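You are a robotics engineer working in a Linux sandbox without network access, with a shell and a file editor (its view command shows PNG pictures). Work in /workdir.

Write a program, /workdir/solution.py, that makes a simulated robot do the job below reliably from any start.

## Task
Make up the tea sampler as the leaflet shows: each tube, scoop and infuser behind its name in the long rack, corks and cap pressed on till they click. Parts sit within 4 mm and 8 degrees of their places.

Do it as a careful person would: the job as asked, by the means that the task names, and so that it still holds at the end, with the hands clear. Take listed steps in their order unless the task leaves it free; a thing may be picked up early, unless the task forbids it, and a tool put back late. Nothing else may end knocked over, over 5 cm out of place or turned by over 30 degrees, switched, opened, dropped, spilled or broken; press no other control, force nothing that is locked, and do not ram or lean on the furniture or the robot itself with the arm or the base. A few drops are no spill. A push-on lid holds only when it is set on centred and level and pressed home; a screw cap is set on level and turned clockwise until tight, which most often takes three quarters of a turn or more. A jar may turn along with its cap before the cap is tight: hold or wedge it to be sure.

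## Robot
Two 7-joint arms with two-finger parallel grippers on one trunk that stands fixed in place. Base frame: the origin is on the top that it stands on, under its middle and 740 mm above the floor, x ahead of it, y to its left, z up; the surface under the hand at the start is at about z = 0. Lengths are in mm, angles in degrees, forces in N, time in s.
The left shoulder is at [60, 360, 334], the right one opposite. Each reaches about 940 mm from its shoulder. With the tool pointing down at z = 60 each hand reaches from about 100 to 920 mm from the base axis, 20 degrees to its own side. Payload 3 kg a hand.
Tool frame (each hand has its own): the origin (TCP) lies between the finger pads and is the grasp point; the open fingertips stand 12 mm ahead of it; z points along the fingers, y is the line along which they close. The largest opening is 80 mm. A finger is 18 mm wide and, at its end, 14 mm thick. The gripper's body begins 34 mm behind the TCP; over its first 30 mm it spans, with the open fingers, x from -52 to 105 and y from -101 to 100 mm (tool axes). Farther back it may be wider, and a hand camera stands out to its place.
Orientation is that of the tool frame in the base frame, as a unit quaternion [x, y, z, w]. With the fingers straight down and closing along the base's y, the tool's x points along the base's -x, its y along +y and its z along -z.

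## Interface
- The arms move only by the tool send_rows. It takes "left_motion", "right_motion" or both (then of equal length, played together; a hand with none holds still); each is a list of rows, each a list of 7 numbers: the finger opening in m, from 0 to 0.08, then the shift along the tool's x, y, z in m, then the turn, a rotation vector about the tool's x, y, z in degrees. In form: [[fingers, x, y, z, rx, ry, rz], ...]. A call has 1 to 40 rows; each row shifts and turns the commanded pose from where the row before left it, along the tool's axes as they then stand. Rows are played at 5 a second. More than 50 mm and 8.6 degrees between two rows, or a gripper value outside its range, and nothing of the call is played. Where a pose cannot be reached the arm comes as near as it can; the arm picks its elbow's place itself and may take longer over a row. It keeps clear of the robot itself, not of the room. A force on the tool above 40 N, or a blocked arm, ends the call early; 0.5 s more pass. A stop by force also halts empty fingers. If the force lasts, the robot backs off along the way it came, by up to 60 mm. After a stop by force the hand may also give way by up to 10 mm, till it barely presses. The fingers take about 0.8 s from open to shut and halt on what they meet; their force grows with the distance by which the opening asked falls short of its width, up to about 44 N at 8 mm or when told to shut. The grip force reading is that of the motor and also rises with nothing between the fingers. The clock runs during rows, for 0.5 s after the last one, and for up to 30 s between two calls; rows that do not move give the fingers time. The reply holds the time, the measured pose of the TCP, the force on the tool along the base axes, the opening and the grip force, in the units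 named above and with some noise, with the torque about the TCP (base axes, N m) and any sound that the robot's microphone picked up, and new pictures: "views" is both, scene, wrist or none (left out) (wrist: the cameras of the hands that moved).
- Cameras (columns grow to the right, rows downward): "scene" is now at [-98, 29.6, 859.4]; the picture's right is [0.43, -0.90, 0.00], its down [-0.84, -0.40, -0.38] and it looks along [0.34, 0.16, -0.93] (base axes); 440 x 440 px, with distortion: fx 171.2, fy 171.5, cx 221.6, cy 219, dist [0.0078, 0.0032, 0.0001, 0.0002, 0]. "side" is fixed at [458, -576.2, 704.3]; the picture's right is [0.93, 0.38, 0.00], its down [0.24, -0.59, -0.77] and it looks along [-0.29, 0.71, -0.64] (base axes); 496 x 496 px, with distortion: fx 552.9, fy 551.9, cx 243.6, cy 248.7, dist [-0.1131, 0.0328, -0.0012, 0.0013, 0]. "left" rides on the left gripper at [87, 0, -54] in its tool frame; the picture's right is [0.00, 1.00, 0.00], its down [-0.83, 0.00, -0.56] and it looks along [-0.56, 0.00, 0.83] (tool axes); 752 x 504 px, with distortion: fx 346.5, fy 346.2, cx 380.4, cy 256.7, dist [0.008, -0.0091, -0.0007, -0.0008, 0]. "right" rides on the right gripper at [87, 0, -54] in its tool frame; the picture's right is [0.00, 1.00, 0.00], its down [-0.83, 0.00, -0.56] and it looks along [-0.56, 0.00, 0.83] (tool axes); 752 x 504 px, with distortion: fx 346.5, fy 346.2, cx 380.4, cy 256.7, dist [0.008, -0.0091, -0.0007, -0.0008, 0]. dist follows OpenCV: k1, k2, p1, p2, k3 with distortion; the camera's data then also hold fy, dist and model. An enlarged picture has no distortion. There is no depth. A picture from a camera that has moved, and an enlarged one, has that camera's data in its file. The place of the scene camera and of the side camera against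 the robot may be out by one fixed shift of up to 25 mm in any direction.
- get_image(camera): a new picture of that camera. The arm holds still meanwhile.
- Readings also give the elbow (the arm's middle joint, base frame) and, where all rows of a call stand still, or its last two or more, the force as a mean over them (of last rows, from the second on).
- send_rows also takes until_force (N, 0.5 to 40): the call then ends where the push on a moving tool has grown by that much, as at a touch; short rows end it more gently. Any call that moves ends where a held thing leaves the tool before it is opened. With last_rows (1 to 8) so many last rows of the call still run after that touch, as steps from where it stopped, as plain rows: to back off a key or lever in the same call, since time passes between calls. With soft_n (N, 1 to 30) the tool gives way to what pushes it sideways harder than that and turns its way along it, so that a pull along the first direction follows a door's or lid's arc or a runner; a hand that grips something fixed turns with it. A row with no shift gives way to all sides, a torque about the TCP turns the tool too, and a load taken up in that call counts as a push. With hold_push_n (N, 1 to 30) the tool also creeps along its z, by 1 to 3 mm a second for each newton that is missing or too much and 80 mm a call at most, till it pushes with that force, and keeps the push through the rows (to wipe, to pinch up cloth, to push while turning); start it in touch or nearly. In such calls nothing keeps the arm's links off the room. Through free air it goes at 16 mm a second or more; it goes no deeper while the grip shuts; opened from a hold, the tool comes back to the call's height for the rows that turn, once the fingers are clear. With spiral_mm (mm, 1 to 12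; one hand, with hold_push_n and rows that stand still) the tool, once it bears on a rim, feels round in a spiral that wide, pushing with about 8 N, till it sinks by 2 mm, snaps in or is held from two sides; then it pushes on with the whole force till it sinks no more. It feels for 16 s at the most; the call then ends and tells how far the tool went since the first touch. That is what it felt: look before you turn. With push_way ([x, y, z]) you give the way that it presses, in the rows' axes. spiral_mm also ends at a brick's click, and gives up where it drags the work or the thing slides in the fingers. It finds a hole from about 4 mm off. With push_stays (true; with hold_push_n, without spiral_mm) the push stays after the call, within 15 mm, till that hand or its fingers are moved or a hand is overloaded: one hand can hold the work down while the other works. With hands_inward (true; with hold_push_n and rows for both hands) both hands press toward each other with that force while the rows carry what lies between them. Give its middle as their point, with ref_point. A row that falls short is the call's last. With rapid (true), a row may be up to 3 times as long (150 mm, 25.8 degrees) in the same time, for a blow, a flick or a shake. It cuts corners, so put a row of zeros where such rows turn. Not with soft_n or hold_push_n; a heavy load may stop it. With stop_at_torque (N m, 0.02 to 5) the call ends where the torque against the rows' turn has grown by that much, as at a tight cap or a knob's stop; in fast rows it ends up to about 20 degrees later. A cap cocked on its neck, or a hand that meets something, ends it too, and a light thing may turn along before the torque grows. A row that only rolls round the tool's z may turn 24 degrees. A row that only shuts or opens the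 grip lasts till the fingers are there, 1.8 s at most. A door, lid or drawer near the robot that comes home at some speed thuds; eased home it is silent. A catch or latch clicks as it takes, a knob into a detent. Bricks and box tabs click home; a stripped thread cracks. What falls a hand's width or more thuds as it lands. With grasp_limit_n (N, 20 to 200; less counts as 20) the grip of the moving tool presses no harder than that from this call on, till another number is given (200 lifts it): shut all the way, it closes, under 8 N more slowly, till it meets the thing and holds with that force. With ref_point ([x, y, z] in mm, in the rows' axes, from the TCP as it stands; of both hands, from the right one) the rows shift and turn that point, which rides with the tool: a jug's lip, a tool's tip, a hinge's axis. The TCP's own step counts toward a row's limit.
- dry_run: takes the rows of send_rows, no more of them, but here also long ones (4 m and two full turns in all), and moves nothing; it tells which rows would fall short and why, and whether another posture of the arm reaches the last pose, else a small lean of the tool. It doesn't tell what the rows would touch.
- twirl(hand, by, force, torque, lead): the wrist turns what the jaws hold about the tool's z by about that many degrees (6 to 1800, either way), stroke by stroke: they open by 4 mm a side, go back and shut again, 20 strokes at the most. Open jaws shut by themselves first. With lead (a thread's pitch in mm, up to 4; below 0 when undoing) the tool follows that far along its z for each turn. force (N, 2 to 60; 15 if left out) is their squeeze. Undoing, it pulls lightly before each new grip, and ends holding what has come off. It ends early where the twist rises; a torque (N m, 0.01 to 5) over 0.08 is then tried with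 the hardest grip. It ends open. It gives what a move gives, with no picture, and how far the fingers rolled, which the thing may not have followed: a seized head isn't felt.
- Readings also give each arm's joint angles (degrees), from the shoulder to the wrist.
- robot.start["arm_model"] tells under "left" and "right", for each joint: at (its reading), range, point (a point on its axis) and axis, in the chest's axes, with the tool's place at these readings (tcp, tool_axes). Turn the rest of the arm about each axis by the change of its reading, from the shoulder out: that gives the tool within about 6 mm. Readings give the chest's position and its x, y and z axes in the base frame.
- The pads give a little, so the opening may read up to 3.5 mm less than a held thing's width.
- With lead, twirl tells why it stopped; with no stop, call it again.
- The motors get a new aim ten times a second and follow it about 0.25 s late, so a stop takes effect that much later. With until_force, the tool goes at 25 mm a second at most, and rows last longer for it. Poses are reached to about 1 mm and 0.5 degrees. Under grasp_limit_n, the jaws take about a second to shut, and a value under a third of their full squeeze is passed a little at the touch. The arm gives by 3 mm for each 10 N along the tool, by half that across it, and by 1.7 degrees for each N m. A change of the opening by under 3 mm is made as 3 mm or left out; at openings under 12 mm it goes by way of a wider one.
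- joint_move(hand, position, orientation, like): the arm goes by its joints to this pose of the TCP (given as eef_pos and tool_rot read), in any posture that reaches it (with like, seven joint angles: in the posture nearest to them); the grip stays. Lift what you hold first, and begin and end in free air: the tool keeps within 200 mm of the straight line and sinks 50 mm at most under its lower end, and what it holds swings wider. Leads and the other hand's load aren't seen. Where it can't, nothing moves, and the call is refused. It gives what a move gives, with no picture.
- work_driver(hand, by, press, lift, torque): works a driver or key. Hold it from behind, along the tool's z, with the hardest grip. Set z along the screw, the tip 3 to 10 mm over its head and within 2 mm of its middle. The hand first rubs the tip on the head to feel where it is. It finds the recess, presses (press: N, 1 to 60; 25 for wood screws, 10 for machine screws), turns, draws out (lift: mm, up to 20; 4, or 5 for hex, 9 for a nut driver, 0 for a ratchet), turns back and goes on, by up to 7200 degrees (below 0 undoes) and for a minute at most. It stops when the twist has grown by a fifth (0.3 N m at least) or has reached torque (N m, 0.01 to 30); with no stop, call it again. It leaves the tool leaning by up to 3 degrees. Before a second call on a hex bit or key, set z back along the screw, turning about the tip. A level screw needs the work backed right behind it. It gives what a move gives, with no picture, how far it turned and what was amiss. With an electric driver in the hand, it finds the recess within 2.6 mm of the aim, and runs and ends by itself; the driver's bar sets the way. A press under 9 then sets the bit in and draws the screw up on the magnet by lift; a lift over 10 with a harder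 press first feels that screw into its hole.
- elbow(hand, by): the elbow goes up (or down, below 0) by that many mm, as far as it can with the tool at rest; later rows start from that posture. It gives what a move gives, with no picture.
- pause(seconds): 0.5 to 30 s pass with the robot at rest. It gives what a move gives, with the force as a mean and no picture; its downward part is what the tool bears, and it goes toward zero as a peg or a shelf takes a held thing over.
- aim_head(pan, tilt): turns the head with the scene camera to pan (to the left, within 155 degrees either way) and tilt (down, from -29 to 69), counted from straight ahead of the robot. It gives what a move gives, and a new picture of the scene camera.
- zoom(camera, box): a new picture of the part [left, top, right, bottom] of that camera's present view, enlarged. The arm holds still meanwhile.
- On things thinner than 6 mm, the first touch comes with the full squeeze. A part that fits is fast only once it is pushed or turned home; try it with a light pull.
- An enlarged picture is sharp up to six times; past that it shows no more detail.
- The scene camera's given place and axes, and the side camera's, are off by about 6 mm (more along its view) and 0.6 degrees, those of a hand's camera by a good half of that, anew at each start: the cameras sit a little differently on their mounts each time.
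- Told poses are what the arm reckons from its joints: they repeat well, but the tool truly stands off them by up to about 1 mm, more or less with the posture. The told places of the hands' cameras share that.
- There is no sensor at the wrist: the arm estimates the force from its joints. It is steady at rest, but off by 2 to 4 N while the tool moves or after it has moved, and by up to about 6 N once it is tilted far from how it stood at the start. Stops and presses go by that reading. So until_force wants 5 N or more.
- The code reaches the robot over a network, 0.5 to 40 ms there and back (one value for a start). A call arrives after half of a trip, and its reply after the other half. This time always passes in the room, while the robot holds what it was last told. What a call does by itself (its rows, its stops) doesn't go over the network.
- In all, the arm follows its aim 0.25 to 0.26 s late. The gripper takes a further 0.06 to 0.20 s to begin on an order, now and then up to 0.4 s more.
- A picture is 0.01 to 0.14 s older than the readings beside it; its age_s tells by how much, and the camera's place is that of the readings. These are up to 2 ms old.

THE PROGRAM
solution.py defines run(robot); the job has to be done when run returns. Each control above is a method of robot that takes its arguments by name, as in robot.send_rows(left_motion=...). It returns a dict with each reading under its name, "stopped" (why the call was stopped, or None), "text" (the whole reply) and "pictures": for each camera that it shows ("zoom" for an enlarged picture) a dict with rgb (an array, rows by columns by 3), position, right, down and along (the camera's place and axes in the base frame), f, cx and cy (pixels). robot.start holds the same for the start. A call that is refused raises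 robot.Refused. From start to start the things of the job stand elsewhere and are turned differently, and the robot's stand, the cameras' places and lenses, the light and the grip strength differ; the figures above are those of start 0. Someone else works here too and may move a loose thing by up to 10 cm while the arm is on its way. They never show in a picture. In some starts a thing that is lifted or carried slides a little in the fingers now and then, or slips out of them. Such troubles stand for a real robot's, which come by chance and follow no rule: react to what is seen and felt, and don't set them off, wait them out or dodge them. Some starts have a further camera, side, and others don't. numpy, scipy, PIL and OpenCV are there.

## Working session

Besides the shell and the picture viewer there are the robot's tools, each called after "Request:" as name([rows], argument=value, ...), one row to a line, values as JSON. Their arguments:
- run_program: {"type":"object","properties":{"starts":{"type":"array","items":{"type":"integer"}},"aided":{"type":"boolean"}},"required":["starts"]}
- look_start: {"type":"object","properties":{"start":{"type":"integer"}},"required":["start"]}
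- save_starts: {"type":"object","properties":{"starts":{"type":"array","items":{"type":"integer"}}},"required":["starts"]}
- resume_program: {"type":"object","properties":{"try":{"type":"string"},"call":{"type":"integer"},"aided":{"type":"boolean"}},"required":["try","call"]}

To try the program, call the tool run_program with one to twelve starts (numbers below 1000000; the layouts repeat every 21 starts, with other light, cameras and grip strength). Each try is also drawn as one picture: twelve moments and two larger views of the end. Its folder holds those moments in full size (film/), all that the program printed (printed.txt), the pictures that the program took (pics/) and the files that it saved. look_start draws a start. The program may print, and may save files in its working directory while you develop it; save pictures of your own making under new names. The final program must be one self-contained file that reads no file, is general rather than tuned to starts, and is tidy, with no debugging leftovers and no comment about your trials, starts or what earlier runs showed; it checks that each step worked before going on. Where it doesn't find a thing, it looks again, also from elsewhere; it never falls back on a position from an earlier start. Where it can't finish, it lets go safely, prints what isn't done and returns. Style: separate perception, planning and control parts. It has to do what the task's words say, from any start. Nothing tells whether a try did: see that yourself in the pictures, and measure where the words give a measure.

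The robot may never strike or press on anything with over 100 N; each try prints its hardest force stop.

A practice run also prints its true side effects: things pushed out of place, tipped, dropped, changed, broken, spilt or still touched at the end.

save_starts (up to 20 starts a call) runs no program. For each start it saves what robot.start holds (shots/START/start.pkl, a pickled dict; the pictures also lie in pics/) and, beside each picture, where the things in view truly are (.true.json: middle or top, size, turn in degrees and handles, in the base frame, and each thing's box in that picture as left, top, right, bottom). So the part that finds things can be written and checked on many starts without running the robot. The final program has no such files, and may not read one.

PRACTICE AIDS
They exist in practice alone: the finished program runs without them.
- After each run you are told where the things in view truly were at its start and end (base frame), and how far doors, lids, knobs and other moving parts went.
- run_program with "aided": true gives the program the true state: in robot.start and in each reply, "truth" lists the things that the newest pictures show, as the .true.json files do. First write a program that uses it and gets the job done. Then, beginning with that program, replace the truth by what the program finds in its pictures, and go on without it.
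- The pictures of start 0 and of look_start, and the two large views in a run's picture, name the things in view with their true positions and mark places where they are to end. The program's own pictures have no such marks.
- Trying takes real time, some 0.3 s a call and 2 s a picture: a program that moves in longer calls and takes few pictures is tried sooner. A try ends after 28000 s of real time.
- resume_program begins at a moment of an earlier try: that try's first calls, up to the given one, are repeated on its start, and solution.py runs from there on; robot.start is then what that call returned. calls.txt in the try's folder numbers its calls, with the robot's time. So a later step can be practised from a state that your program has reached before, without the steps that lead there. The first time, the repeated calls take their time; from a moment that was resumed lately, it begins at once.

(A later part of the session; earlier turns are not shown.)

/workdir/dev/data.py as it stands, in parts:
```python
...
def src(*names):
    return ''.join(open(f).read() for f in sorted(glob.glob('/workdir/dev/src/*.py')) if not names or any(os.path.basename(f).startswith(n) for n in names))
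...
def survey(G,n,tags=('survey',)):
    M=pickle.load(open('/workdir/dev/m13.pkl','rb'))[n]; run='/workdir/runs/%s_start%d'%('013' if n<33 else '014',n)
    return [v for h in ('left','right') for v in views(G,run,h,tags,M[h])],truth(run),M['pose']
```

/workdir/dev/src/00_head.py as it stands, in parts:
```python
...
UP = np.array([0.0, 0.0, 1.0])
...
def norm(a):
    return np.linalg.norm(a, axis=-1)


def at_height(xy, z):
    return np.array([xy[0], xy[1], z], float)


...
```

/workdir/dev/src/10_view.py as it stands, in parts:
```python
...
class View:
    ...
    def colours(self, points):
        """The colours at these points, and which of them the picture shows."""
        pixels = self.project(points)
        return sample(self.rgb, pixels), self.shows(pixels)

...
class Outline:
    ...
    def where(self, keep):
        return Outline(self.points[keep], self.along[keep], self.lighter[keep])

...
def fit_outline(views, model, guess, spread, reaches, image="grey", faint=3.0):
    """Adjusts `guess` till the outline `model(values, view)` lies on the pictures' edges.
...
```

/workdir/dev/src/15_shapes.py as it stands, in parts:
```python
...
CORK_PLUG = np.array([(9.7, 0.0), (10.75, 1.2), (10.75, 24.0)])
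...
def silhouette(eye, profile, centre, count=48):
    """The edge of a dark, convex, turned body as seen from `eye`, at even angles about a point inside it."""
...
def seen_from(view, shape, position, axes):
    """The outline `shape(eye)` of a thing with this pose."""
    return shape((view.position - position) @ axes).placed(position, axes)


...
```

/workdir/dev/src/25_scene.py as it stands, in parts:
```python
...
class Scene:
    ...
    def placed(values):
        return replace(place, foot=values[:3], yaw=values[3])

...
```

View /workdir/v/a.png

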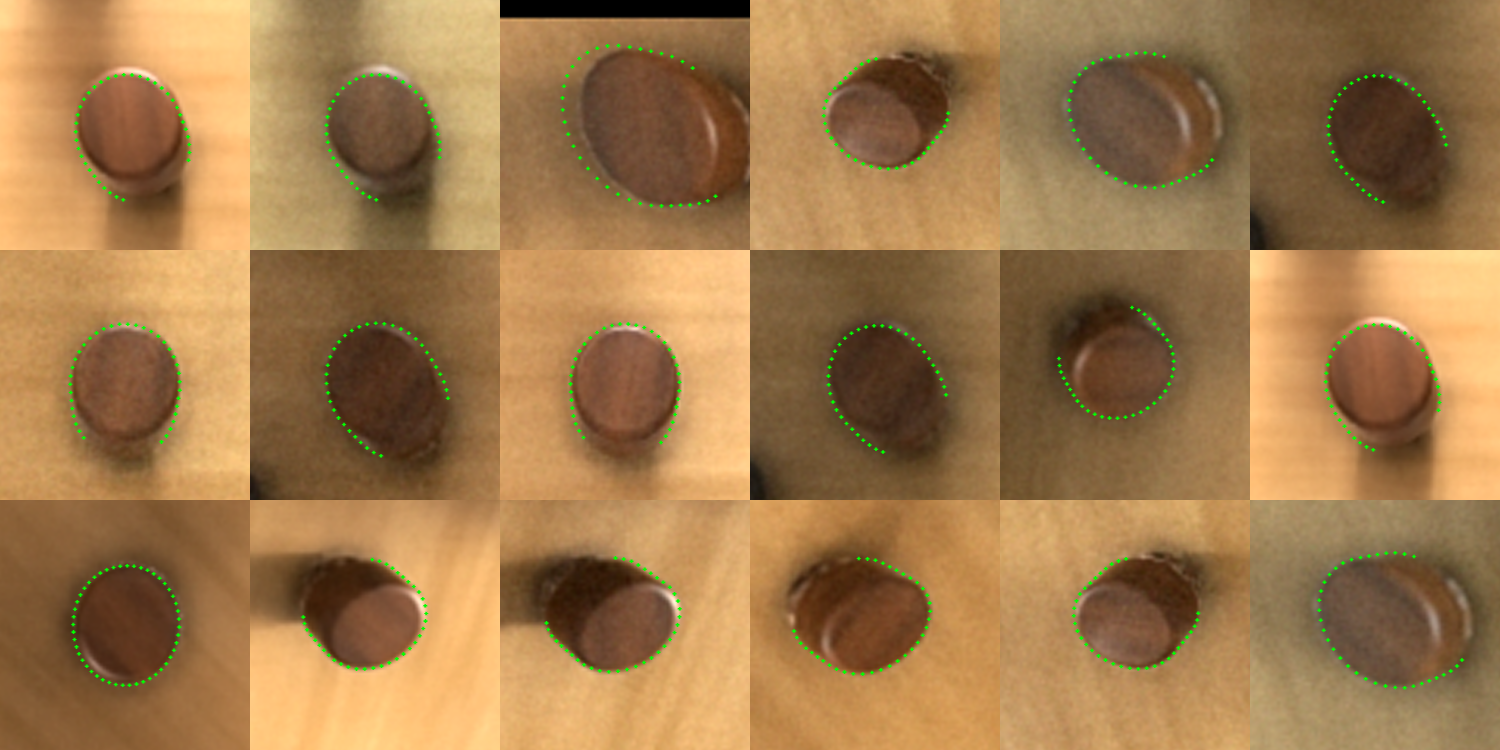

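```bash
cd /workdir && cat > dev/an13.py <<'EOF'
import sys,time,warnings; sys.path.insert(0,'dev')
from data import *; from mont import montage
exec(src()); np.set_printoptions(precision=2,suppress=True,linewidth=200)
CH={'grey':lambda c:c.mean(2),'G-B':lambda c:2*(c[...,1]-c[...,2]),'hue':lambda c:4*(c[...,1]-.34*c[...,0]-.66*c[...,2]),'hue.2':lambda c:3*(c[...,1]-.2*c[...,0]-.8*c[...,2]),'mix':lambda c:2.5*(c[...,1]-.25*c[...,0]-.6*c[...,2])}
def prof(r,lo,hi,a,b):
    t=np.radians([0,30,60,90]); return np.concatenate([np.c_[r-a+a*np.sin(t),lo+a-a*np.cos(t)],np.c_[r-b+b*np.cos(t),hi-b+b*np.sin(t)]])
def head_only(P):
    def f(eye):
        c=17*UP; w,n=silhouette(eye,P,c),silhouette(eye,CORK_PLUG,c); return w.where(norm(n.points-c)<norm(w.points-c)-1)
    return f
D=[]
for n in (21,26,33,35,37,31):
    C,T,_=survey(globals(),n,('calib',))
    for t in T:
        if 'cork' in t['name']:
            p=at_height(t['centre'],0); D+=[(v,p) for v in C if v.colours(p[None])[1][0] and norm((v.position-p)[:2])<220]
def ev(ch,P):
    R=[]
    for v,p in D:
        if getattr(v,'ch',0)!=ch: v.x=CH[ch](v.rgb).astype(np.float32); v.ch=ch
        O=seen_from(v,head_only(P),p,np.eye(3)); ft=fit_outline([v],lambda x,v:O.placed(at_height(x,0),np.eye(3)),[2,-1],[4,4],(5,3,2,2),'x'); R.append((ft.support,norm(ft.values)))
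    a=np.array(R); return np.percentile(a[:,0],[0,5,25,50]),np.percentile(a[:,1],[50,75,95,100])
for ch in CH: print(ch,*ev(ch,prof(13.5,11,27,2.5,2.5)))
for args in ((13.5,11,27,1,2.5),(13.5,11,27,4,2.5),(13.5,11,27,2.5,4),(13.2,11,27,2.5,2.5),(13.0,11,27,2.5,2.5),(13.2,11,27,4,4),(13.2,13,27,4,2.5)): print(args,*ev('mix',prof(*args)))
EOF
python3 dev/an13.py
```

```text
grey [0.51 0.6  0.71 0.82] [0.92 1.27 1.81 2.58]
G-B [0.49 0.63 0.76 0.85] [0.83 1.16 1.56 1.66]
hue [0.57 0.68 0.82 0.89] [0.83 1.08 1.45 1.71]
hue.2 [0.49 0.66 0.8  0.88] [0.84 1.1  1.47 1.57]
mix [0.54 0.71 0.8  0.88] [0.84 1.2  1.65 2.22]
(13.5, 11, 27, 1, 2.5) [0.51 0.65 0.8  0.86] [0.82 1.19 1.67 2.3 ]
(13.5, 11, 27, 4, 2.5) [0.54 0.72 0.85 0.88] [0.86 1.21 1.67 2.21]
(13.5, 11, 27, 2.5, 4) [0.59 0.74 0.85 0.89] [0.75 1.02 1.56 2.3 ]
(13.2, 11, 27, 2.5, 2.5) [0.61 0.79 0.88 0.91] [0.8  1.06 1.37 1.89]
(13.0, 11, 27, 2.5, 2.5) [0.7  0.78 0.88 0.91] [0.79 1.03 1.38 1.87]
(13.2, 11, 27, 4, 4) [0.7  0.82 0.85 0.91] [0.84 1.14 1.71 2.63]
(13.2, 13, 27, 4, 2.5) [0.71 0.8  0.87 0.91] [0.74 1.05 1.39 1.79]
```

```bash
cd /workdir && ls && wc -l dev/src/*.py dev/*.py
```

```text
dev
pics
runs
shots
solution.py
start0
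v
   110 dev/src/00_head.py
   184 dev/src/10_view.py
   148 dev/src/15_shapes.py
   207 dev/src/20_find.py
   185 dev/src/25_scene.py
   134 dev/src/30_arm.py
   132 dev/src/35_route.py
    59 dev/src/40_reach.py
    74 dev/src/50_rig.py
    17 dev/an1.py
    27 dev/an10.py
    11 dev/an11.py
    17 dev/an12.py
    24 dev/an13.py
    11 dev/an2.py
    15 dev/an3.py
    12 dev/an4.py
    16 dev/an5.py
    37 dev/an6.py
    29 dev/an7.py
    27 dev/an8.py
    10 dev/an9.py
    53 dev/base.py
    45 dev/calib_dev.py
    41 dev/collect.py
    38 dev/data.py
    13 dev/ev2.py
    19 dev/ev3.py
    22 dev/ev4.py
    31 dev/ev_reach.py
    23 dev/finger_dev.py
     6 dev/flip.py
    43 dev/joint_dev.py
    48 dev/kin.py
    11 dev/layouts.py
    29 dev/log.py
    15 dev/mont.py
    13 dev/prep.py
    12 dev/show.py
    24 dev/t1.py
    40 dev/t_base.py
    21 dev/util.py
  2033 total
```

```bash
cd /workdir && cat dev/src/00_head.py dev/src/10_view.py
```

```text
"""Makes up the tea sampler in the leaflet's order: tubes, corks, scoop, infuser, cap.

Parts of this file: geometry, perception, planning, control, and the job itself.
Lengths are in mm and angles in degrees, in the robot's base frame unless said otherwise.
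"""
import copy
from dataclasses import dataclass, field, replace
from functools import cached_property

import cv2
import numpy as np
from scipy import ndimage
from scipy.optimize import least_squares, linear_sum_assignment
from scipy.sparse.csgraph import dijkstra
from scipy.spatial.transform import Rotation

HANDS = ("left", "right")
UP = np.array([0.0, 0.0, 1.0])


# ======================================================================== geometry

def turn_z(angle):
    c, s = np.cos(np.radians(angle)), np.sin(np.radians(angle))
    return np.array([[c, -s, 0.0], [s, c, 0.0], [0.0, 0.0, 1.0]])


def turn_by(vector):
    """Rotation matrix of a rotation vector in degrees."""
    return Rotation.from_rotvec(vector, degrees=True).as_matrix()


def turn_of(matrix):
    """Rotation vector, in degrees, of a rotation matrix."""
    return Rotation.from_matrix(matrix).as_rotvec(degrees=True)


def wrap(angle):
    return (angle + 180.0) % 360.0 - 180.0


def dot(a, b):
    return (a * b).sum(-1)


def norm(a):
    return np.linalg.norm(a, axis=-1)


def at_height(xy, z):
    return np.array([xy[0], xy[1], z], float)


def tool_axes(yaw, lean=0.0):
    """Fingers down, the camera facing `yaw`; a positive lean points the fingers that way too and lowers the camera."""
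    return turn_z(yaw) @ np.diag([-1.0, 1.0, -1.0]) @ turn_by([0.0, -lean, 0.0])


@dataclass
class Block:
    """A box with rounded edges; with no width it is a rod, with no size a ball."""
    centre: np.ndarray
    half: tuple
    axes: np.ndarray = field(default_factory=lambda: np.eye(3))
    radius: float = 0.0

    def distance(self, points):
        inside = np.abs((points - self.centre) @ self.axes) - self.half
        return norm(np.maximum(inside, 0)) + np.minimum(inside.max(-1), 0) - self.radius


@dataclass
class Can:
    """An upright cylinder."""
    centre: np.ndarray
    low: float
    high: float
    radius: float

    def distance(self, points):
        out = norm(points[..., :2] - self.centre[:2]) - self.radius
        over = np.maximum(points[..., 2] - self.high, self.low - points[..., 2])
        return np.hypot(np.maximum(out, 0), np.maximum(over, 0)) + np.minimum(np.maximum(out, over), 0)


def least_distance(points, blocks):
    return np.min([block.distance(points).min(-1) for block in blocks], 0)


def skin(x, y, z, pitch):
    """Points on the faces of the box that spans these three ranges."""
    ticks = [np.linspace(a, b, int(np.ceil((b - a) / pitch)) + 1) for a, b in (x, y, z)]
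    grid = np.stack(np.meshgrid(*ticks, indexing="ij"), -1)
    outer = np.ones(grid.shape[:3], bool)
    outer[1:-1, 1:-1, 1:-1] = False
    return grid[outer]


HAND_BODY = np.concatenate([skin((-22, 22), (-102, 102), (-100, -34), 11), skin((-52, -28), (-19, 19), (-82, -42), 9),
                            skin((22, 72), (-6, 6), (-95, -68), 12), skin((76, 108), (-20, 20), (-76, -43), 9)])


def finger_parts(opening):
    """Points on the tips and the shanks of both fingers, in the tool frame."""
    tip = skin((-9, 9), (0, 14), (-6, 12), 4.7)
    shank = np.concatenate([skin((-9.5, 9.5), (3, 16), (-12, -8), 6), skin((-10, 10), (7, 21), (-22, -18), 7),
                            skin((-11, 11), (6, 27), (-34, -28), 7)])
    return [(part + [0, opening / 2, 0]) * [1, side, 1] for side in (1, -1) for part in (tip, shank)]


# ======================================================================== perception: pictures and outlines

CAMERA_PLACE = np.array([87.0, 0.0, -53.6])  # of a hand's camera, in the tool frame
CAMERA_AXES = np.array([[0, 1, 0], [-0.8265, 0, -0.5629], [-0.5629, 0, 0.8265]]).T
CAMERA_SLANT = 34.3


class View:
    """A hand camera's picture, taken with the TCP at `tcp`.

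    `mount` (shift and turn in the camera's axes) tells how the camera sits off its nominal place.
    """

    def __init__(self, picture, tcp, opening, mount):
        self.rgb = picture["rgb"].astype(np.float32)
        axes = np.stack([picture["right"], picture["down"], picture["along"]], 1)
        self.told_axes = Rotation.from_matrix(axes).as_matrix()
        self.tcp, self.tool_axes = tcp, self.told_axes @ CAMERA_AXES.T
        self.told_position = tcp + self.tool_axes @ CAMERA_PLACE
        self.focal = np.array([picture["f"], picture.get("fy", picture["f"])], float)
        self.centre = np.array([picture["cx"], picture["cy"]], float)
        self.dist = np.array(picture.get("dist", np.zeros(5)), float)
        self.size = np.array(self.rgb.shape[1::-1])
        self.grey, self.white, self.warmth = self.rgb.mean(2), self.rgb.min(2), self.rgb[..., 0] - self.rgb[..., 2]
        self.set_mount(mount)
        self.free = np.ones(self.grey.shape, np.uint8)  # zero where the fingers are in the way
        for part in finger_parts(opening):
            pixels = self.project(part @ self.tool_axes.T + tcp).astype(np.int32)
            cv2.fillConvexPoly(self.free, cv2.convexHull(pixels), 0)
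        self.free = cv2.erode(self.free, np.ones((5, 5))).astype(np.float32)

    def set_mount(self, mount):
        self.position = self.told_position + self.told_axes @ mount[:3]
        self.axes = self.told_axes @ turn_by(mount[3:])

    def project(self, points):
        """Pixels of points; those behind the camera or far outside its field land far off the picture."""
        local = (points - self.position) @ self.axes
        depth = np.maximum(local[..., 2], 1e-3)
        x, y = np.clip(local[..., 0] / depth, -2, 2), np.clip(local[..., 1] / depth, -2, 2)
        k1, k2, p1, p2, k3 = self.dist
        r2 = x * x + y * y
        held = np.minimum(r2, 3.0)
        gain = 1 + held * (k1 + held * (k2 + held * k3))
        bent = np.stack([x * gain + 2 * p1 * x * y + p2 * (r2 + 2 * x * x),
                         y * gain + p1 * (r2 + 2 * y * y) + 2 * p2 * x * y], -1)
        return bent * self.focal + self.centre

    def shows(self, pixels, border=2.0):
        return ((pixels >= border) & (pixels <= self.size - 1 - border)).all(-1) & (sample(self.free, pixels) > 0.5)

    def scale(self, point):
        """Pixels to a mm at this point."""
        return self.focal[0] / max((point - self.position) @ self.axes[:, 2], 1.0)

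    def colours(self, points):
        """The colours at these points, and which of them the picture shows."""
        pixels = self.project(points)
        return sample(self.rgb, pixels), self.shows(pixels)

    def plan(self, grid, z):
        """The picture as a plan of the level z: colours, and where it is shown."""
        return self.colours(np.concatenate([grid, np.full(grid.shape[:2] + (1,), z)], -1))

    @cached_property
    def wood(self):
        """The tint of the table in this picture."""
        colours, shown = self.plan(grid_of(np.array([[0, -450], [430, 450]]), 8.0), 0.0)
        return np.median(tint(colours[shown] if shown.any() else self.rgb.reshape(-1, 3)), 0)


def tint(colours):
    """Red and blue against green, on a log scale: the same in light and shade."""
    level = np.log(colours + 8)
    return level[..., ::2] - level[..., 1:2]


def grid_of(area, pitch):
    return np.stack(np.meshgrid(*[np.arange(a, b, pitch) for a, b in area.T], indexing="ij"), -1)


def in_sight(eyes, points, screens):
    """Which points can be seen from their eyes, past these blocks."""
    way = eyes - points
    rays = points[..., None, :] + np.arange(3.0, 170, 4)[:, None] * (way / norm(way)[..., None])[..., None, :]
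    return least_distance(rays, screens) > 0


def sample(image, pixels):
    flat = pixels.reshape(-1, 2).astype(np.float32)
    padded = np.pad(flat, ((0, 256 - len(flat) % 256), (0, 0))).reshape(-1, 256, 2)
    values = cv2.remap(image, padded, None, cv2.INTER_LINEAR, borderMode=cv2.BORDER_REPLICATE)
    return values.reshape((-1,) + image.shape[2:])[:len(flat)].reshape(pixels.shape[:-1] + image.shape[2:])


def ring(radius, z, count=36):
    angle = np.linspace(0, 2 * np.pi, count, endpoint=False)
    return np.stack([radius * np.cos(angle), radius * np.sin(angle), np.full(count, float(z))], 1)


@dataclass
class Outline:
    """Points on a thing's edges, each with the edge's direction and the way from its darker to its lighter side."""
    points: np.ndarray
    along: np.ndarray
    lighter: np.ndarray

    @staticmethod
    def circle(centre, radius, count=36, dark_inside=True):
        out = ring(1.0, 0, count)
        return Outline(centre + radius * out, np.cross(UP, out), out if dark_inside else -out)

    @staticmethod
    def line(a, b, lighter, count):
        a, b = np.array(a, float), np.array(b, float)
        return Outline(np.linspace(a, b, count), np.tile((b - a) / norm(b - a), (count, 1)),
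                       np.tile(np.array(lighter, float), (count, 1)))

    @staticmethod
    def join(outlines):
        return Outline(*(np.concatenate([getattr(o, name) for o in outlines]) for name in ("points", "along", "lighter")))

    def where(self, keep):
        return Outline(self.points[keep], self.along[keep], self.lighter[keep])

    def placed(self, position, axes):
        return Outline(self.points @ axes.T + position, self.along @ axes.T, self.lighter @ axes.T)


def find_edges(view, outline, reach, image=None):
    """For each outline point the nearest strong edge across it: pixel, normal, step in brightness (-1: not shown)."""
    pixels = view.project(outline.points)
    along = view.project(outline.points + 0.1 * outline.along) - pixels
    along /= np.maximum(norm(along), 1e-9)[:, None]
    normal = along[:, ::-1] * [1, -1]
    normal *= np.sign(dot(normal, view.project(outline.points + 0.1 * outline.lighter) - pixels))[:, None]
    offsets = np.arange(-np.ceil(reach) - 3, np.ceil(reach) + 3.1, 0.5)
    spots = pixels[:, None, None] + offsets[:, None, None] * normal[:, None, None] \
        + np.array([-1.0, 0, 1])[:, None] * along[:, None, None]
    profile = sample(view.grey if image is None else image, spots).mean(2)
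    slope = 5 * ndimage.gaussian_filter1d(profile, 2.0, axis=1, order=1)
    peak = (slope >= np.roll(slope, 1, 1)) & (slope > np.roll(slope, -1, 1)) & (np.abs(offsets) <= reach)
    best = (np.where(peak, slope, 0) * np.exp(-0.5 * (offsets / reach) ** 2)).argmax(1).clip(1, len(offsets) - 2)
    rows = np.arange(len(best))
    before, top, after = slope[rows, best - 1], slope[rows, best], slope[rows, best + 1]
    shift = offsets[best] + 0.25 * (after - before) / np.maximum(2 * top - before - after, 1e-6)
    step = np.where(view.shows(pixels, 4), np.where(peak[rows, best], top, 0).clip(0), -1)
    return pixels + np.where(step > 0, shift, 0)[:, None] * normal, normal, step


@dataclass
class Fit:
    values: np.ndarray
    support: float  # the share of the shown outline that lies on clear edges


def fit_outline(views, model, guess, spread, reaches, image="grey", faint=3.0):
    """Adjusts `guess` till the outline `model(values, view)` lies on the pictures' edges.

    `spread` is how far each value may be off; `reaches` are the search widths in pixels, round by round.
    """
    guess, spread = np.array(guess, float), np.array(spread, float)
    values = guess.copy()
    for reach in reaches:
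        edges = [find_edges(view, model(values, view), reach, getattr(view, image)) for view in views]
        steps = np.concatenate([step for _, _, step in edges])
        clear = steps > faint

        def misfit(x):
            return np.concatenate([dot(view.project(model(x, view).points) - pixels, normal)
                                   for view, (pixels, normal, _) in zip(views, edges)])

        off = misfit(values)
        slope = np.stack([(misfit(values + 0.01 * unit) - off) / 0.01 for unit in np.eye(len(values))], 1)
        change = np.zeros(len(values))
        for width in np.geomspace(reach, reach / 2.5 if reach > 2 else 0.4, 6):
            weight = clear / (1 + ((off + slope @ change) / width) ** 2) ** 2 / max(width, 1.0) ** 2
            change = np.linalg.solve(slope.T * weight @ slope + np.diag(spread ** -2.0),
                                     (guess - values) / spread ** 2 - slope.T * weight @ off)
        values = values + change
    on_edge = np.sum(clear & (np.abs(off + slope @ change) < max(reaches[-1] / 2, 1.0)))
    return Fit(values, on_edge / max(np.sum(steps >= 0), len(steps) / (2 * len(views)), 1))
```

```bash
cd /workdir && cat dev/src/15_shapes.py dev/src/20_find.py
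```

```text
# ======================================================================== perception: the things' shapes

TEAS = ("mint", "rose", "chamomile", "lavender", "marigold", "cornflower", "rosehip", "cinnamon")
RACK_TOP, RACK_FLOOR, STAND_TOP, STAND_FLOOR = 42.0, 12.0, 25.0, 6.0
HOLES = {"scoop": (-163.0, 6.5), **{tea: (36.0 * i - 126, 13.5) for i, tea in enumerate(TEAS)},
         "infuser": (163.0, 9.5)}  # place along the rack and radius
BAND_RADIUS, BAND_LOW, BAND_HIGH = 13.3, 70.2, 81.8
# Radius and height of the corners of a stopper's head and plug.
CORK_HEAD = np.array([(12.7, 11.0), (13.5, 12.0), (13.5, 24.5), (13.2, 25.7), (12.3, 26.7), (11.0, 27.0)])
CORK_PLUG = np.array([(9.7, 0.0), (10.75, 1.2), (10.75, 24.0)])
CAP_HEAD = np.array([(9.7, 9.0), (10.5, 10.0), (10.5, 23.5), (10.1, 24.8), (9.2, 25.7), (8.0, 26.0)])
CAP_PLUG = np.array([(6.3, 0.0), (7.0, 1.0), (7.0, 24.0)])


def pad_outline():
    """The dark pads of the open fingers, in the tool frame."""
    lines = []
    for s in (-1, 1):
        lines += [Outline.line([9, s * 49.5, -2.5], [9, s * 49.5, 8], [0, s, 0], 12),
                  Outline.line([7, s * 48.6, -5.3], [-7, s * 48.6, -5.3], [0, s, 0], 12),
                  Outline.line([9, s * 41.5, 9.7], [9, s * 47.5, 9.7], [0, 0, 1], 6),
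                  Outline.line([-9, s * 41.5, -5.15], [-9, s * 46, -5.15], [0, 0, -1], 4),
                  Outline.line([-9, s * 40.3, -3.5], [-9, s * 40.3, -1], [0, -s, 0], 3)]
    return Outline.join(lines)


def holes_outline(names, count=20):
    """The rims of these holes, in the rack's frame."""
    return Outline.join([Outline.circle(np.array([HOLES[name][0], 0, RACK_TOP]), HOLES[name][1] - 0.1, count)
                         for name in names])


def facing(eye, radius):
    """Bearing of the eye from an upright cylinder, and the half angle of the side that it sees, in radians."""
    return np.arctan2(eye[1], eye[0]), np.arccos(min(radius / max(norm(eye[:2]), 1e-6), 1.0))


def arc(radius, z, angles, lighter):
    """Part of a level circle; `lighter` is (outward, upward)."""
    out = np.stack([np.cos(angles), np.sin(angles), 0 * angles], 1)
    return Outline(radius * out + z * UP, np.cross(UP, out), lighter[0] * out + lighter[1] * UP)


def flanks(eye, radius, low, high, count, dark_inside=True):
    """The two sides of an upright cylinder as seen from `eye`."""
    bearing, half = facing(eye, radius)
    lines = []
    for angle in (bearing - half, bearing + half):
        out = np.array([np.cos(angle), np.sin(angle), 0])
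        lines.append(Outline.line(radius * out + low * UP, radius * out + high * UP, out if dark_inside else -out, count))
    return Outline.join(lines)


def band_outline(eye):
    """A tube's white paper band, in the tube's frame."""
    bearing, half = facing(eye, BAND_RADIUS)
    angles = bearing + 0.93 * half * np.linspace(-1, 1, 21)
    return Outline.join([arc(BAND_RADIUS, BAND_LOW, angles, (0, 1)), arc(BAND_RADIUS, BAND_HIGH, angles, (0, -1)),
                         flanks(eye, BAND_RADIUS, BAND_LOW + 1.5, BAND_HIGH - 1.5, 6, dark_inside=False)])


def silhouette(eye, profile, centre, count=48):
    """The edge of a dark, convex, turned body as seen from `eye`, at even angles about a point inside it."""
    depth = norm(eye - centre)
    sight = (eye - centre) / depth
    aside = np.cross(sight, UP) + [0, 1e-9, 0]
    plane = np.array([aside, np.cross(sight, aside)]) / norm(aside)
    body = np.concatenate([ring(radius, z, 48) for radius, z in profile]) - centre
    flat = body @ plane.T * (depth / (depth - body @ sight))[:, None]
    rays, normals = ring(1, 0, count)[:, :2], ring(1, 0, 180)[:, :2]
    lengths = (flat @ normals.T).max(0) / np.maximum(rays @ normals.T, 1e-6)
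    out = normals[lengths.argmin(1)] @ plane
    return Outline(centre + lengths.min(1)[:, None] * rays @ plane, np.cross(sight, out), out)


def stopper_outline(head, plug):
    """The outline of a stopper's head and of what shows of its plug, in the stopper's frame."""
    def outline(eye):
        centre = 17.0 * UP
        wide, narrow = silhouette(eye, head, centre), silhouette(eye, plug, centre)
        beyond = norm(narrow.points - centre) > norm(wide.points - centre)
        wide.points[beyond], wide.along[beyond], wide.lighter[beyond] = (
            narrow.points[beyond], narrow.along[beyond], narrow.lighter[beyond])
        return wide
    return outline


def scoop_outline(eye):
    """The edge of the scoop's dark hollow, in the scoop's frame: its mouth faces x."""
    points = ring(11.5, 0, 48)
    out = points / 11.5
    points[:, 2] = np.minimum(119.2 - 2.39 * points[:, 0], 108.0)
    along = np.roll(points, -1, 0) - np.roll(points, 1, 0)
    return Outline(points, along / norm(along)[:, None], out)


def infuser_outline(eye):
    """The edge of the infuser's dark bore, in the infuser's frame."""
    return Outline.circle(100 * UP, 7.5)


def seen_from(view, shape, position, axes):
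    """The outline `shape(eye)` of a thing with this pose."""
    return shape((view.position - position) @ axes).placed(position, axes)


def calibrate(views, rack_pose):
    """How a hand's camera sits on its mount, from the open fingers' pads and several views of the empty rack.

    The fit's values are the mount, the rack's pose, and small shifts for what the arm reckons amiss.
    """
    pads, holes = pad_outline(), holes_outline(TEAS, 12)
    fingers = copy.copy(views[0])
    fingers.grey = np.median([view.grey for view in views], 0).astype(np.float32)
    fingers.free = np.ones_like(fingers.free)
    on_fingers = Outline.join([pads] * 3).placed(fingers.tcp, fingers.tool_axes)

    def pads_only(values, view):
        view.set_mount(values)
        return on_fingers

    spread = [4, 4, 7, 0.3, 0.3, 0.3]
    mount = max((fit_outline([fingers], pads_only, [0, down, along, 0, 0, 0], spread, (14, 8, 4, 2), faint=6)
                 for down in (0, -4, 4) for along in (0, -7, 7)), key=lambda fit: fit.support).values

    def model(values, view):
        view.set_mount(values[:6])
        if view is fingers:
            return on_fingers
        wobble = values[10:].reshape(-1, 3)[views.index(view)]
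        return holes.placed(at_height(values[6:8], values[9]) + wobble, turn_z(values[8]))

    fit = fit_outline([fingers] + views, model, np.r_[mount, rack_pose, np.zeros(1 + 3 * len(views))],
                      spread + [10, 10, 3, 0.7] + [0.4] * 3 * len(views), (12, 9, 6, 4, 3, 2, 2))
    for view in views:
        view.set_mount(fit.values[:6])
    return fit


def right_way_round(views, pose):
    """The rack's pose with its x towards the wider end hole, and how much better that way fits than the other."""
    ends = holes_outline(("scoop", "infuser"), 30)
    fits = [fit_outline(views, lambda values, view: ends.placed(at_height(values, 0), turn_z(values[2])),
                        np.add(pose, [0, 0, turn]), [0.3, 0.3, 0.1], (2, 2)) for turn in (0, 180)]
    lead = fits[0].support - fits[1].support
    return np.array([pose[0], pose[1], wrap(pose[2] + 180 * (lead < 0))]), abs(lead)


# ======================================================================== perception: finding things on the table

TABLE = np.array([[-30.0, -800.0], [650.0, 830.0]])  # the corners of the area that is searched
TEA_TINTS = {"mint": (-0.35, -0.20), "rose": (0.25, 0.45), "chamomile": (-0.05, -0.27), "lavender": (-0.05, 0.72),
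             "marigold": (0.30, -0.49), "cornflower": (-0.38, 0.84), "rosehip": (0.63, 0.15), "cinnamon": (0.16, 0.06)}
CORK_TINT, CAP_TINT = (0.13, 0.07), (-0.20, 0.36)  # all against the table's tint


def stamp(shape, yaw, pitch, reach):
    """The pattern `shape(x, y)` turned by yaw, as a kernel for plans."""
    spots = grid_of(np.array([[-reach] * 2, [reach + 1] * 2], float), pitch) @ turn_z(yaw)[:2, :2]
    return shape(spots[..., 0], spots[..., 1]).astype(np.float32)


def peaks(score, grid, floor, apart):
    """The cells of the local maxima above `floor`, best first."""
    size = 2 * int(apart / (grid[1, 0, 0] - grid[0, 0, 0])) + 1
    found = []
    for cell in sorted(map(tuple, np.argwhere((score > floor) & (score == ndimage.maximum_filter(score, size)))),
                       key=lambda cell: -score[cell]):
        if all(norm(grid[cell] - grid[other]) > apart for other in found):
            found.append(cell)
    return found


class Ground:
    """Where the table is bare, and where it is white; whatever else lies on it counts as a low obstacle."""
    PITCH, HEIGHT = 2.5, 40.0

    def __init__(self, views):
        self.grid = grid_of(TABLE, self.PITCH)
        plans = [view.plan(self.grid, 0.0) for view in views]
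        self.bare = np.any([shown & (norm(tint(colours) - view.wood) < 0.08)
                            for view, (colours, shown) in zip(views, plans)], 0)
        white = sum(shown & (colours.min(2) > 0.55 * (colours.max(2) + 30)) for colours, shown in plans)
        self.white = white / np.maximum(sum(shown for _, shown in plans), 1)
        self.room = self.PITCH * ndimage.distance_transform_edt(np.pad(ndimage.binary_closing(self.bare), 1))[1:-1, 1:-1]

    def cells(self, points):
        cells = np.round((points[..., :2] - TABLE[0]) / self.PITCH).astype(int).clip(0, np.array(self.bare.shape) - 1)
        return cells[..., 0], cells[..., 1]

    def bare_around(self, spot, radius):
        return self.bare[self.cells(np.concatenate([ring(radius + more, 0) for more in (0, 4, 8)])[:, :2] + spot[:2])].mean()

    def distance(self, points):
        return np.hypot(self.room[self.cells(points)], np.maximum(points[..., 2] - self.HEIGHT, 0))


def find_leaflets(ground):
    """A block for each leaflet: an A3 sheet that leans back at 60 degrees from a white edge on the table."""
    def strip(at, low, high):
        return lambda x, y: ((np.abs(x - at) < 12) & (np.abs(y) >= low) & (np.abs(y) < high)) / (24 * 420 / pitch ** 2)

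    pitch, yaws = 2 * ground.PITCH, np.arange(-40.0, 41, 2)
    grid, white, bare = (plan[::2, ::2].astype(np.float32) for plan in (ground.grid, ground.white, ground.bare))
    scores = []
    for yaw in yaws:
        paper, beside, ahead, table = (
            cv2.filter2D(plan, -1, stamp(shape, yaw, pitch, 260), borderType=cv2.BORDER_REPLICATE)
            for plan, shape in ((white, strip(14, 0, 210)), (white, strip(14, 210, 250)),
                                (white, strip(-14, 0, 210)), (bare, strip(-14, 0, 210))))
        scores.append((paper - ahead - beside) * (table > 0.6))
    blocks = []
    for cell in peaks(np.max(scores, 0), grid, 0.55, 300):
        axes = turn_z(yaws[np.argmax(scores, 0)[cell]]) @ turn_by([0, 30, 0])
        blocks.append(Block(at_height(grid[cell], 0) + axes @ [70, 0, 100], (75, 213, 200), axes))
    return blocks


def find_rack(views, pitch=4.0):
    """Pose (x, y, yaw) of the rack, a dark bar with a row of darker holes, or None. Its x points to the infuser."""
    def rack(x, y):
        off = np.hypot(x % 36 - 18, y)
        hole, between = (np.abs(x) < 144) & (off < 11), (np.abs(x) < 150) & (np.abs(y) < 20) & (off > 15)
        bar, table = (np.abs(x) < 180) & (np.abs(y) < 40), (np.abs(x) < 180) & (np.abs(np.abs(y) - 60) < 10)
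        return sum(light / light.sum() - dark / dark.sum() for light, dark in ((between, hole), (table, bar)))

    grid = grid_of(TABLE, pitch)
    plans = [view.plan(grid, RACK_TOP) for view in views]
    count = sum(shown for _, shown in plans)
    level = sum(np.log(colour[..., 0] + 10) * shown for colour, shown in plans) / np.maximum(count, 1)
    level = np.where(count > 0, level, np.median(level[count > 0]) - 0.5).astype(np.float32)
    guesses = []
    for yaw in np.arange(-180.0, 0, 2.5):
        score = cv2.filter2D(level, -1, stamp(rack, yaw, pitch, 196))
        guesses.append((score.max(), *grid.reshape(-1, 2)[score.argmax()], yaw))
    _, x, y, yaw = max(guesses)
    rims = holes_outline(HOLES)
    fits = [fit_outline(views, lambda pose, view: rims.placed(at_height(pose, 0), turn_z(pose[2])),
                        [x + shift * np.cos(np.radians(yaw)), y + shift * np.sin(np.radians(yaw)), way],
                        [6, 6, 2], (6, 4, 3, 3)) for way in (yaw, yaw + 180) for shift in (-36, 0, 36)]
    best = max(fits, key=lambda fit: fit.support)
    return best.values if best.support > 0.2 else None


def probe(view, spots, pattern):
    """Colours at a pattern of points (towards the camera, aside, up) about each spot, and where all are shown."""
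    towards = view.position[:2] - spots
    towards /= np.maximum(norm(towards), 1e-6)[:, None]
    xy = spots[:, None] + pattern[:, :1] * towards[:, None] + pattern[:, 1:2] * (towards[:, None, ::-1] * [-1, 1])
    colours, shown = view.colours(np.concatenate([xy, np.broadcast_to(pattern[:, 2:], xy.shape[:2] + (1,))], -1))
    return colours, shown.all(1)


def fan(radius, z, angles):
    """Pattern points on a level circle; angle 0 is towards the camera."""
    angles = np.radians(angles)
    return np.stack([radius * np.cos(angles), radius * np.sin(angles), np.full(len(angles), float(z))], 1)


def score_map(views, grid, height, rate, share):
    """For each spot the mean of its best marks `rate(view, spots)`, from this share of the views that show it."""
    spots = grid.reshape(-1, 2)
    marks = np.full((len(views), len(spots)), np.nan)
    for row, view in zip(marks, views):
        seen = view.plan(grid, height)[1].ravel()
        row[seen] = rate(view, spots[seen])
    used = np.maximum(np.ceil(share * np.isfinite(marks).sum(0)), 2)
    ranked = -np.sort(-np.nan_to_num(marks).clip(0), 0)
    return ((ranked * (np.arange(len(views))[:, None] < used)).sum(0) / used).reshape(grid.shape[:2])


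def rate_head(radius):
    """Marks for a stopper's dark head of this radius on the light table."""
    inside = np.concatenate([fan(0.72 * radius, 26, np.arange(0, 360, 45)), fan(radius, 16, [-35, 0, 35])])
    outside = fan(radius + 4.5, 26, np.linspace(75, 285, 9))

    def rate(view, spots):
        colours, shown = probe(view, spots, np.concatenate([inside, outside]))
        dark, light = np.split(colours[..., 1] + 5, [len(inside)], 1)
        return np.where(shown, 1 - np.sort(dark, 1)[:, -2] / np.sort(light, 1)[:, 2], np.nan)
    return rate


def rate_band(view, spots):
    """Marks for the white band of a tube in a stand: paler than what is below, above and beside it."""
    z = STAND_FLOOR + (BAND_LOW + BAND_HIGH) / 2
    pattern = [fan(BAND_RADIUS, z + up, np.arange(-60, 61, 20)) for up in (0, -16, 17)] + [fan(21, z, [-75, 75])]
    colours, shown = probe(view, spots, np.concatenate(pattern))
    band, below, above, beside = np.split(colours.min(2), [7, 14, 21], 1)
    marks = np.sort((band - np.maximum(below, above)) / (band + 40), 1)[:, 1:].clip(-0.2, 0.5).mean(1)
    marks *= (5 * np.median(band / (colours[:, :7].max(2) + 10), 1) - 1.25).clip(0, 1)
    level = np.median(band, 1)
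    marks = np.minimum(marks, (level - beside.max(1)) / (level + 40) + 0.15)
    return np.where(shown & (norm(view.position[:2] - spots) > 0.2 * (view.position[2] - z)), marks, np.nan)


def stand_places(pose, side):
    """The feet of a stand's four tubes and of its tool; `side` is where the back tube stands."""
    places = np.array([[0, -58, 0], [0, 0, 0], [0, 58, 0], [68, 58 * side, 0], [68, 0, 0]], float)
    return places @ turn_z(pose[2]).T + at_height(pose, STAND_FLOOR)


def find_stands(views, pitch=2.5):
    """The two stands, by the bands of their tubes: for each its pose and side, as `stand_places` takes them."""
    grid = grid_of(TABLE, pitch)
    marks = np.sqrt(ndimage.maximum_filter(score_map(views, grid, STAND_FLOOR + BAND_HIGH, rate_band, 0.6), 3))
    best, how = np.zeros(marks.shape), np.zeros(marks.shape + (2,))
    for side in (1, -1):
        for yaw in np.arange(-180.0, 180, 2):
            shifts = np.round(stand_places([0, 0, yaw], side)[:4, :2] / pitch).astype(int)
            score = np.mean([np.roll(marks, -shift, (0, 1)) for shift in shifts], 0) ** 2
            how[score > best] = yaw, side
            best = np.maximum(best, score)
    stands = []
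    for cell in peaks(best, grid, 0.12, 150)[:2]:
        yaw, side = how[cell]

        def bands(pose, view, side=side):
            return Outline.join([seen_from(view, band_outline, foot, np.eye(3)) for foot in stand_places(pose, side)[:4]])

        stands.append((fit_outline(views, bands, [*grid[cell], yaw], [4, 4, 3], (4, 3, 2, 2), "white").values, side))
    return stands


def tint_at(views, centre, radius):
    """The tint, against the table's, of a level disc, in the views that look down on it most steeply."""
    disc = np.concatenate([ring(radius * share, 0, 12) for share in (0.35, 0.7, 1.0)]) + centre
    tints = []
    for view in sorted(views, key=lambda view: norm((view.position - centre)[:2])):
        colours, shown = view.colours(disc)
        if shown.all():
            tints.append(tint(np.median(colours, 0)) - view.wood)
    return np.mean(tints[:2], 0) if tints else np.full(2, 9.0)


def name_teas(views, feet):
    """Which tea each tube holds: {tea: foot}. A tube whose colour fits none is left out."""
    seen = np.array([tint_at(views, foot + 71 * UP, 6) for foot in feet]).reshape(-1, 2)
    misfit = norm(seen[:, None] - np.array([TEA_TINTS[tea] for tea in TEAS]))
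    return {TEAS[j]: feet[i] for i, j in zip(*linear_sum_assignment(misfit ** 2)) if misfit[i, j] < 0.25}


def find_stoppers(views, ground):
    """("cork" or "cap", spot) of what may be stoppers on the table, the clearest first."""
    grid = grid_of(TABLE, 3.0)
    score = np.maximum(*(score_map(views, grid, 26, rate_head(radius), 0.7) for radius in (13.5, 10.5)))
    found = []
    for cell in peaks(score, grid, 0.1, 18):
        if ground.bare_around(grid[cell], 20) > 0.75:
            cork, cap = norm(tint_at(views, at_height(grid[cell], 22), 5) - [CORK_TINT, CAP_TINT])
            if min(cork, cap) < 0.2:
                found.append(("cork" if cork < cap else "cap", grid[cell]))
    return found
```

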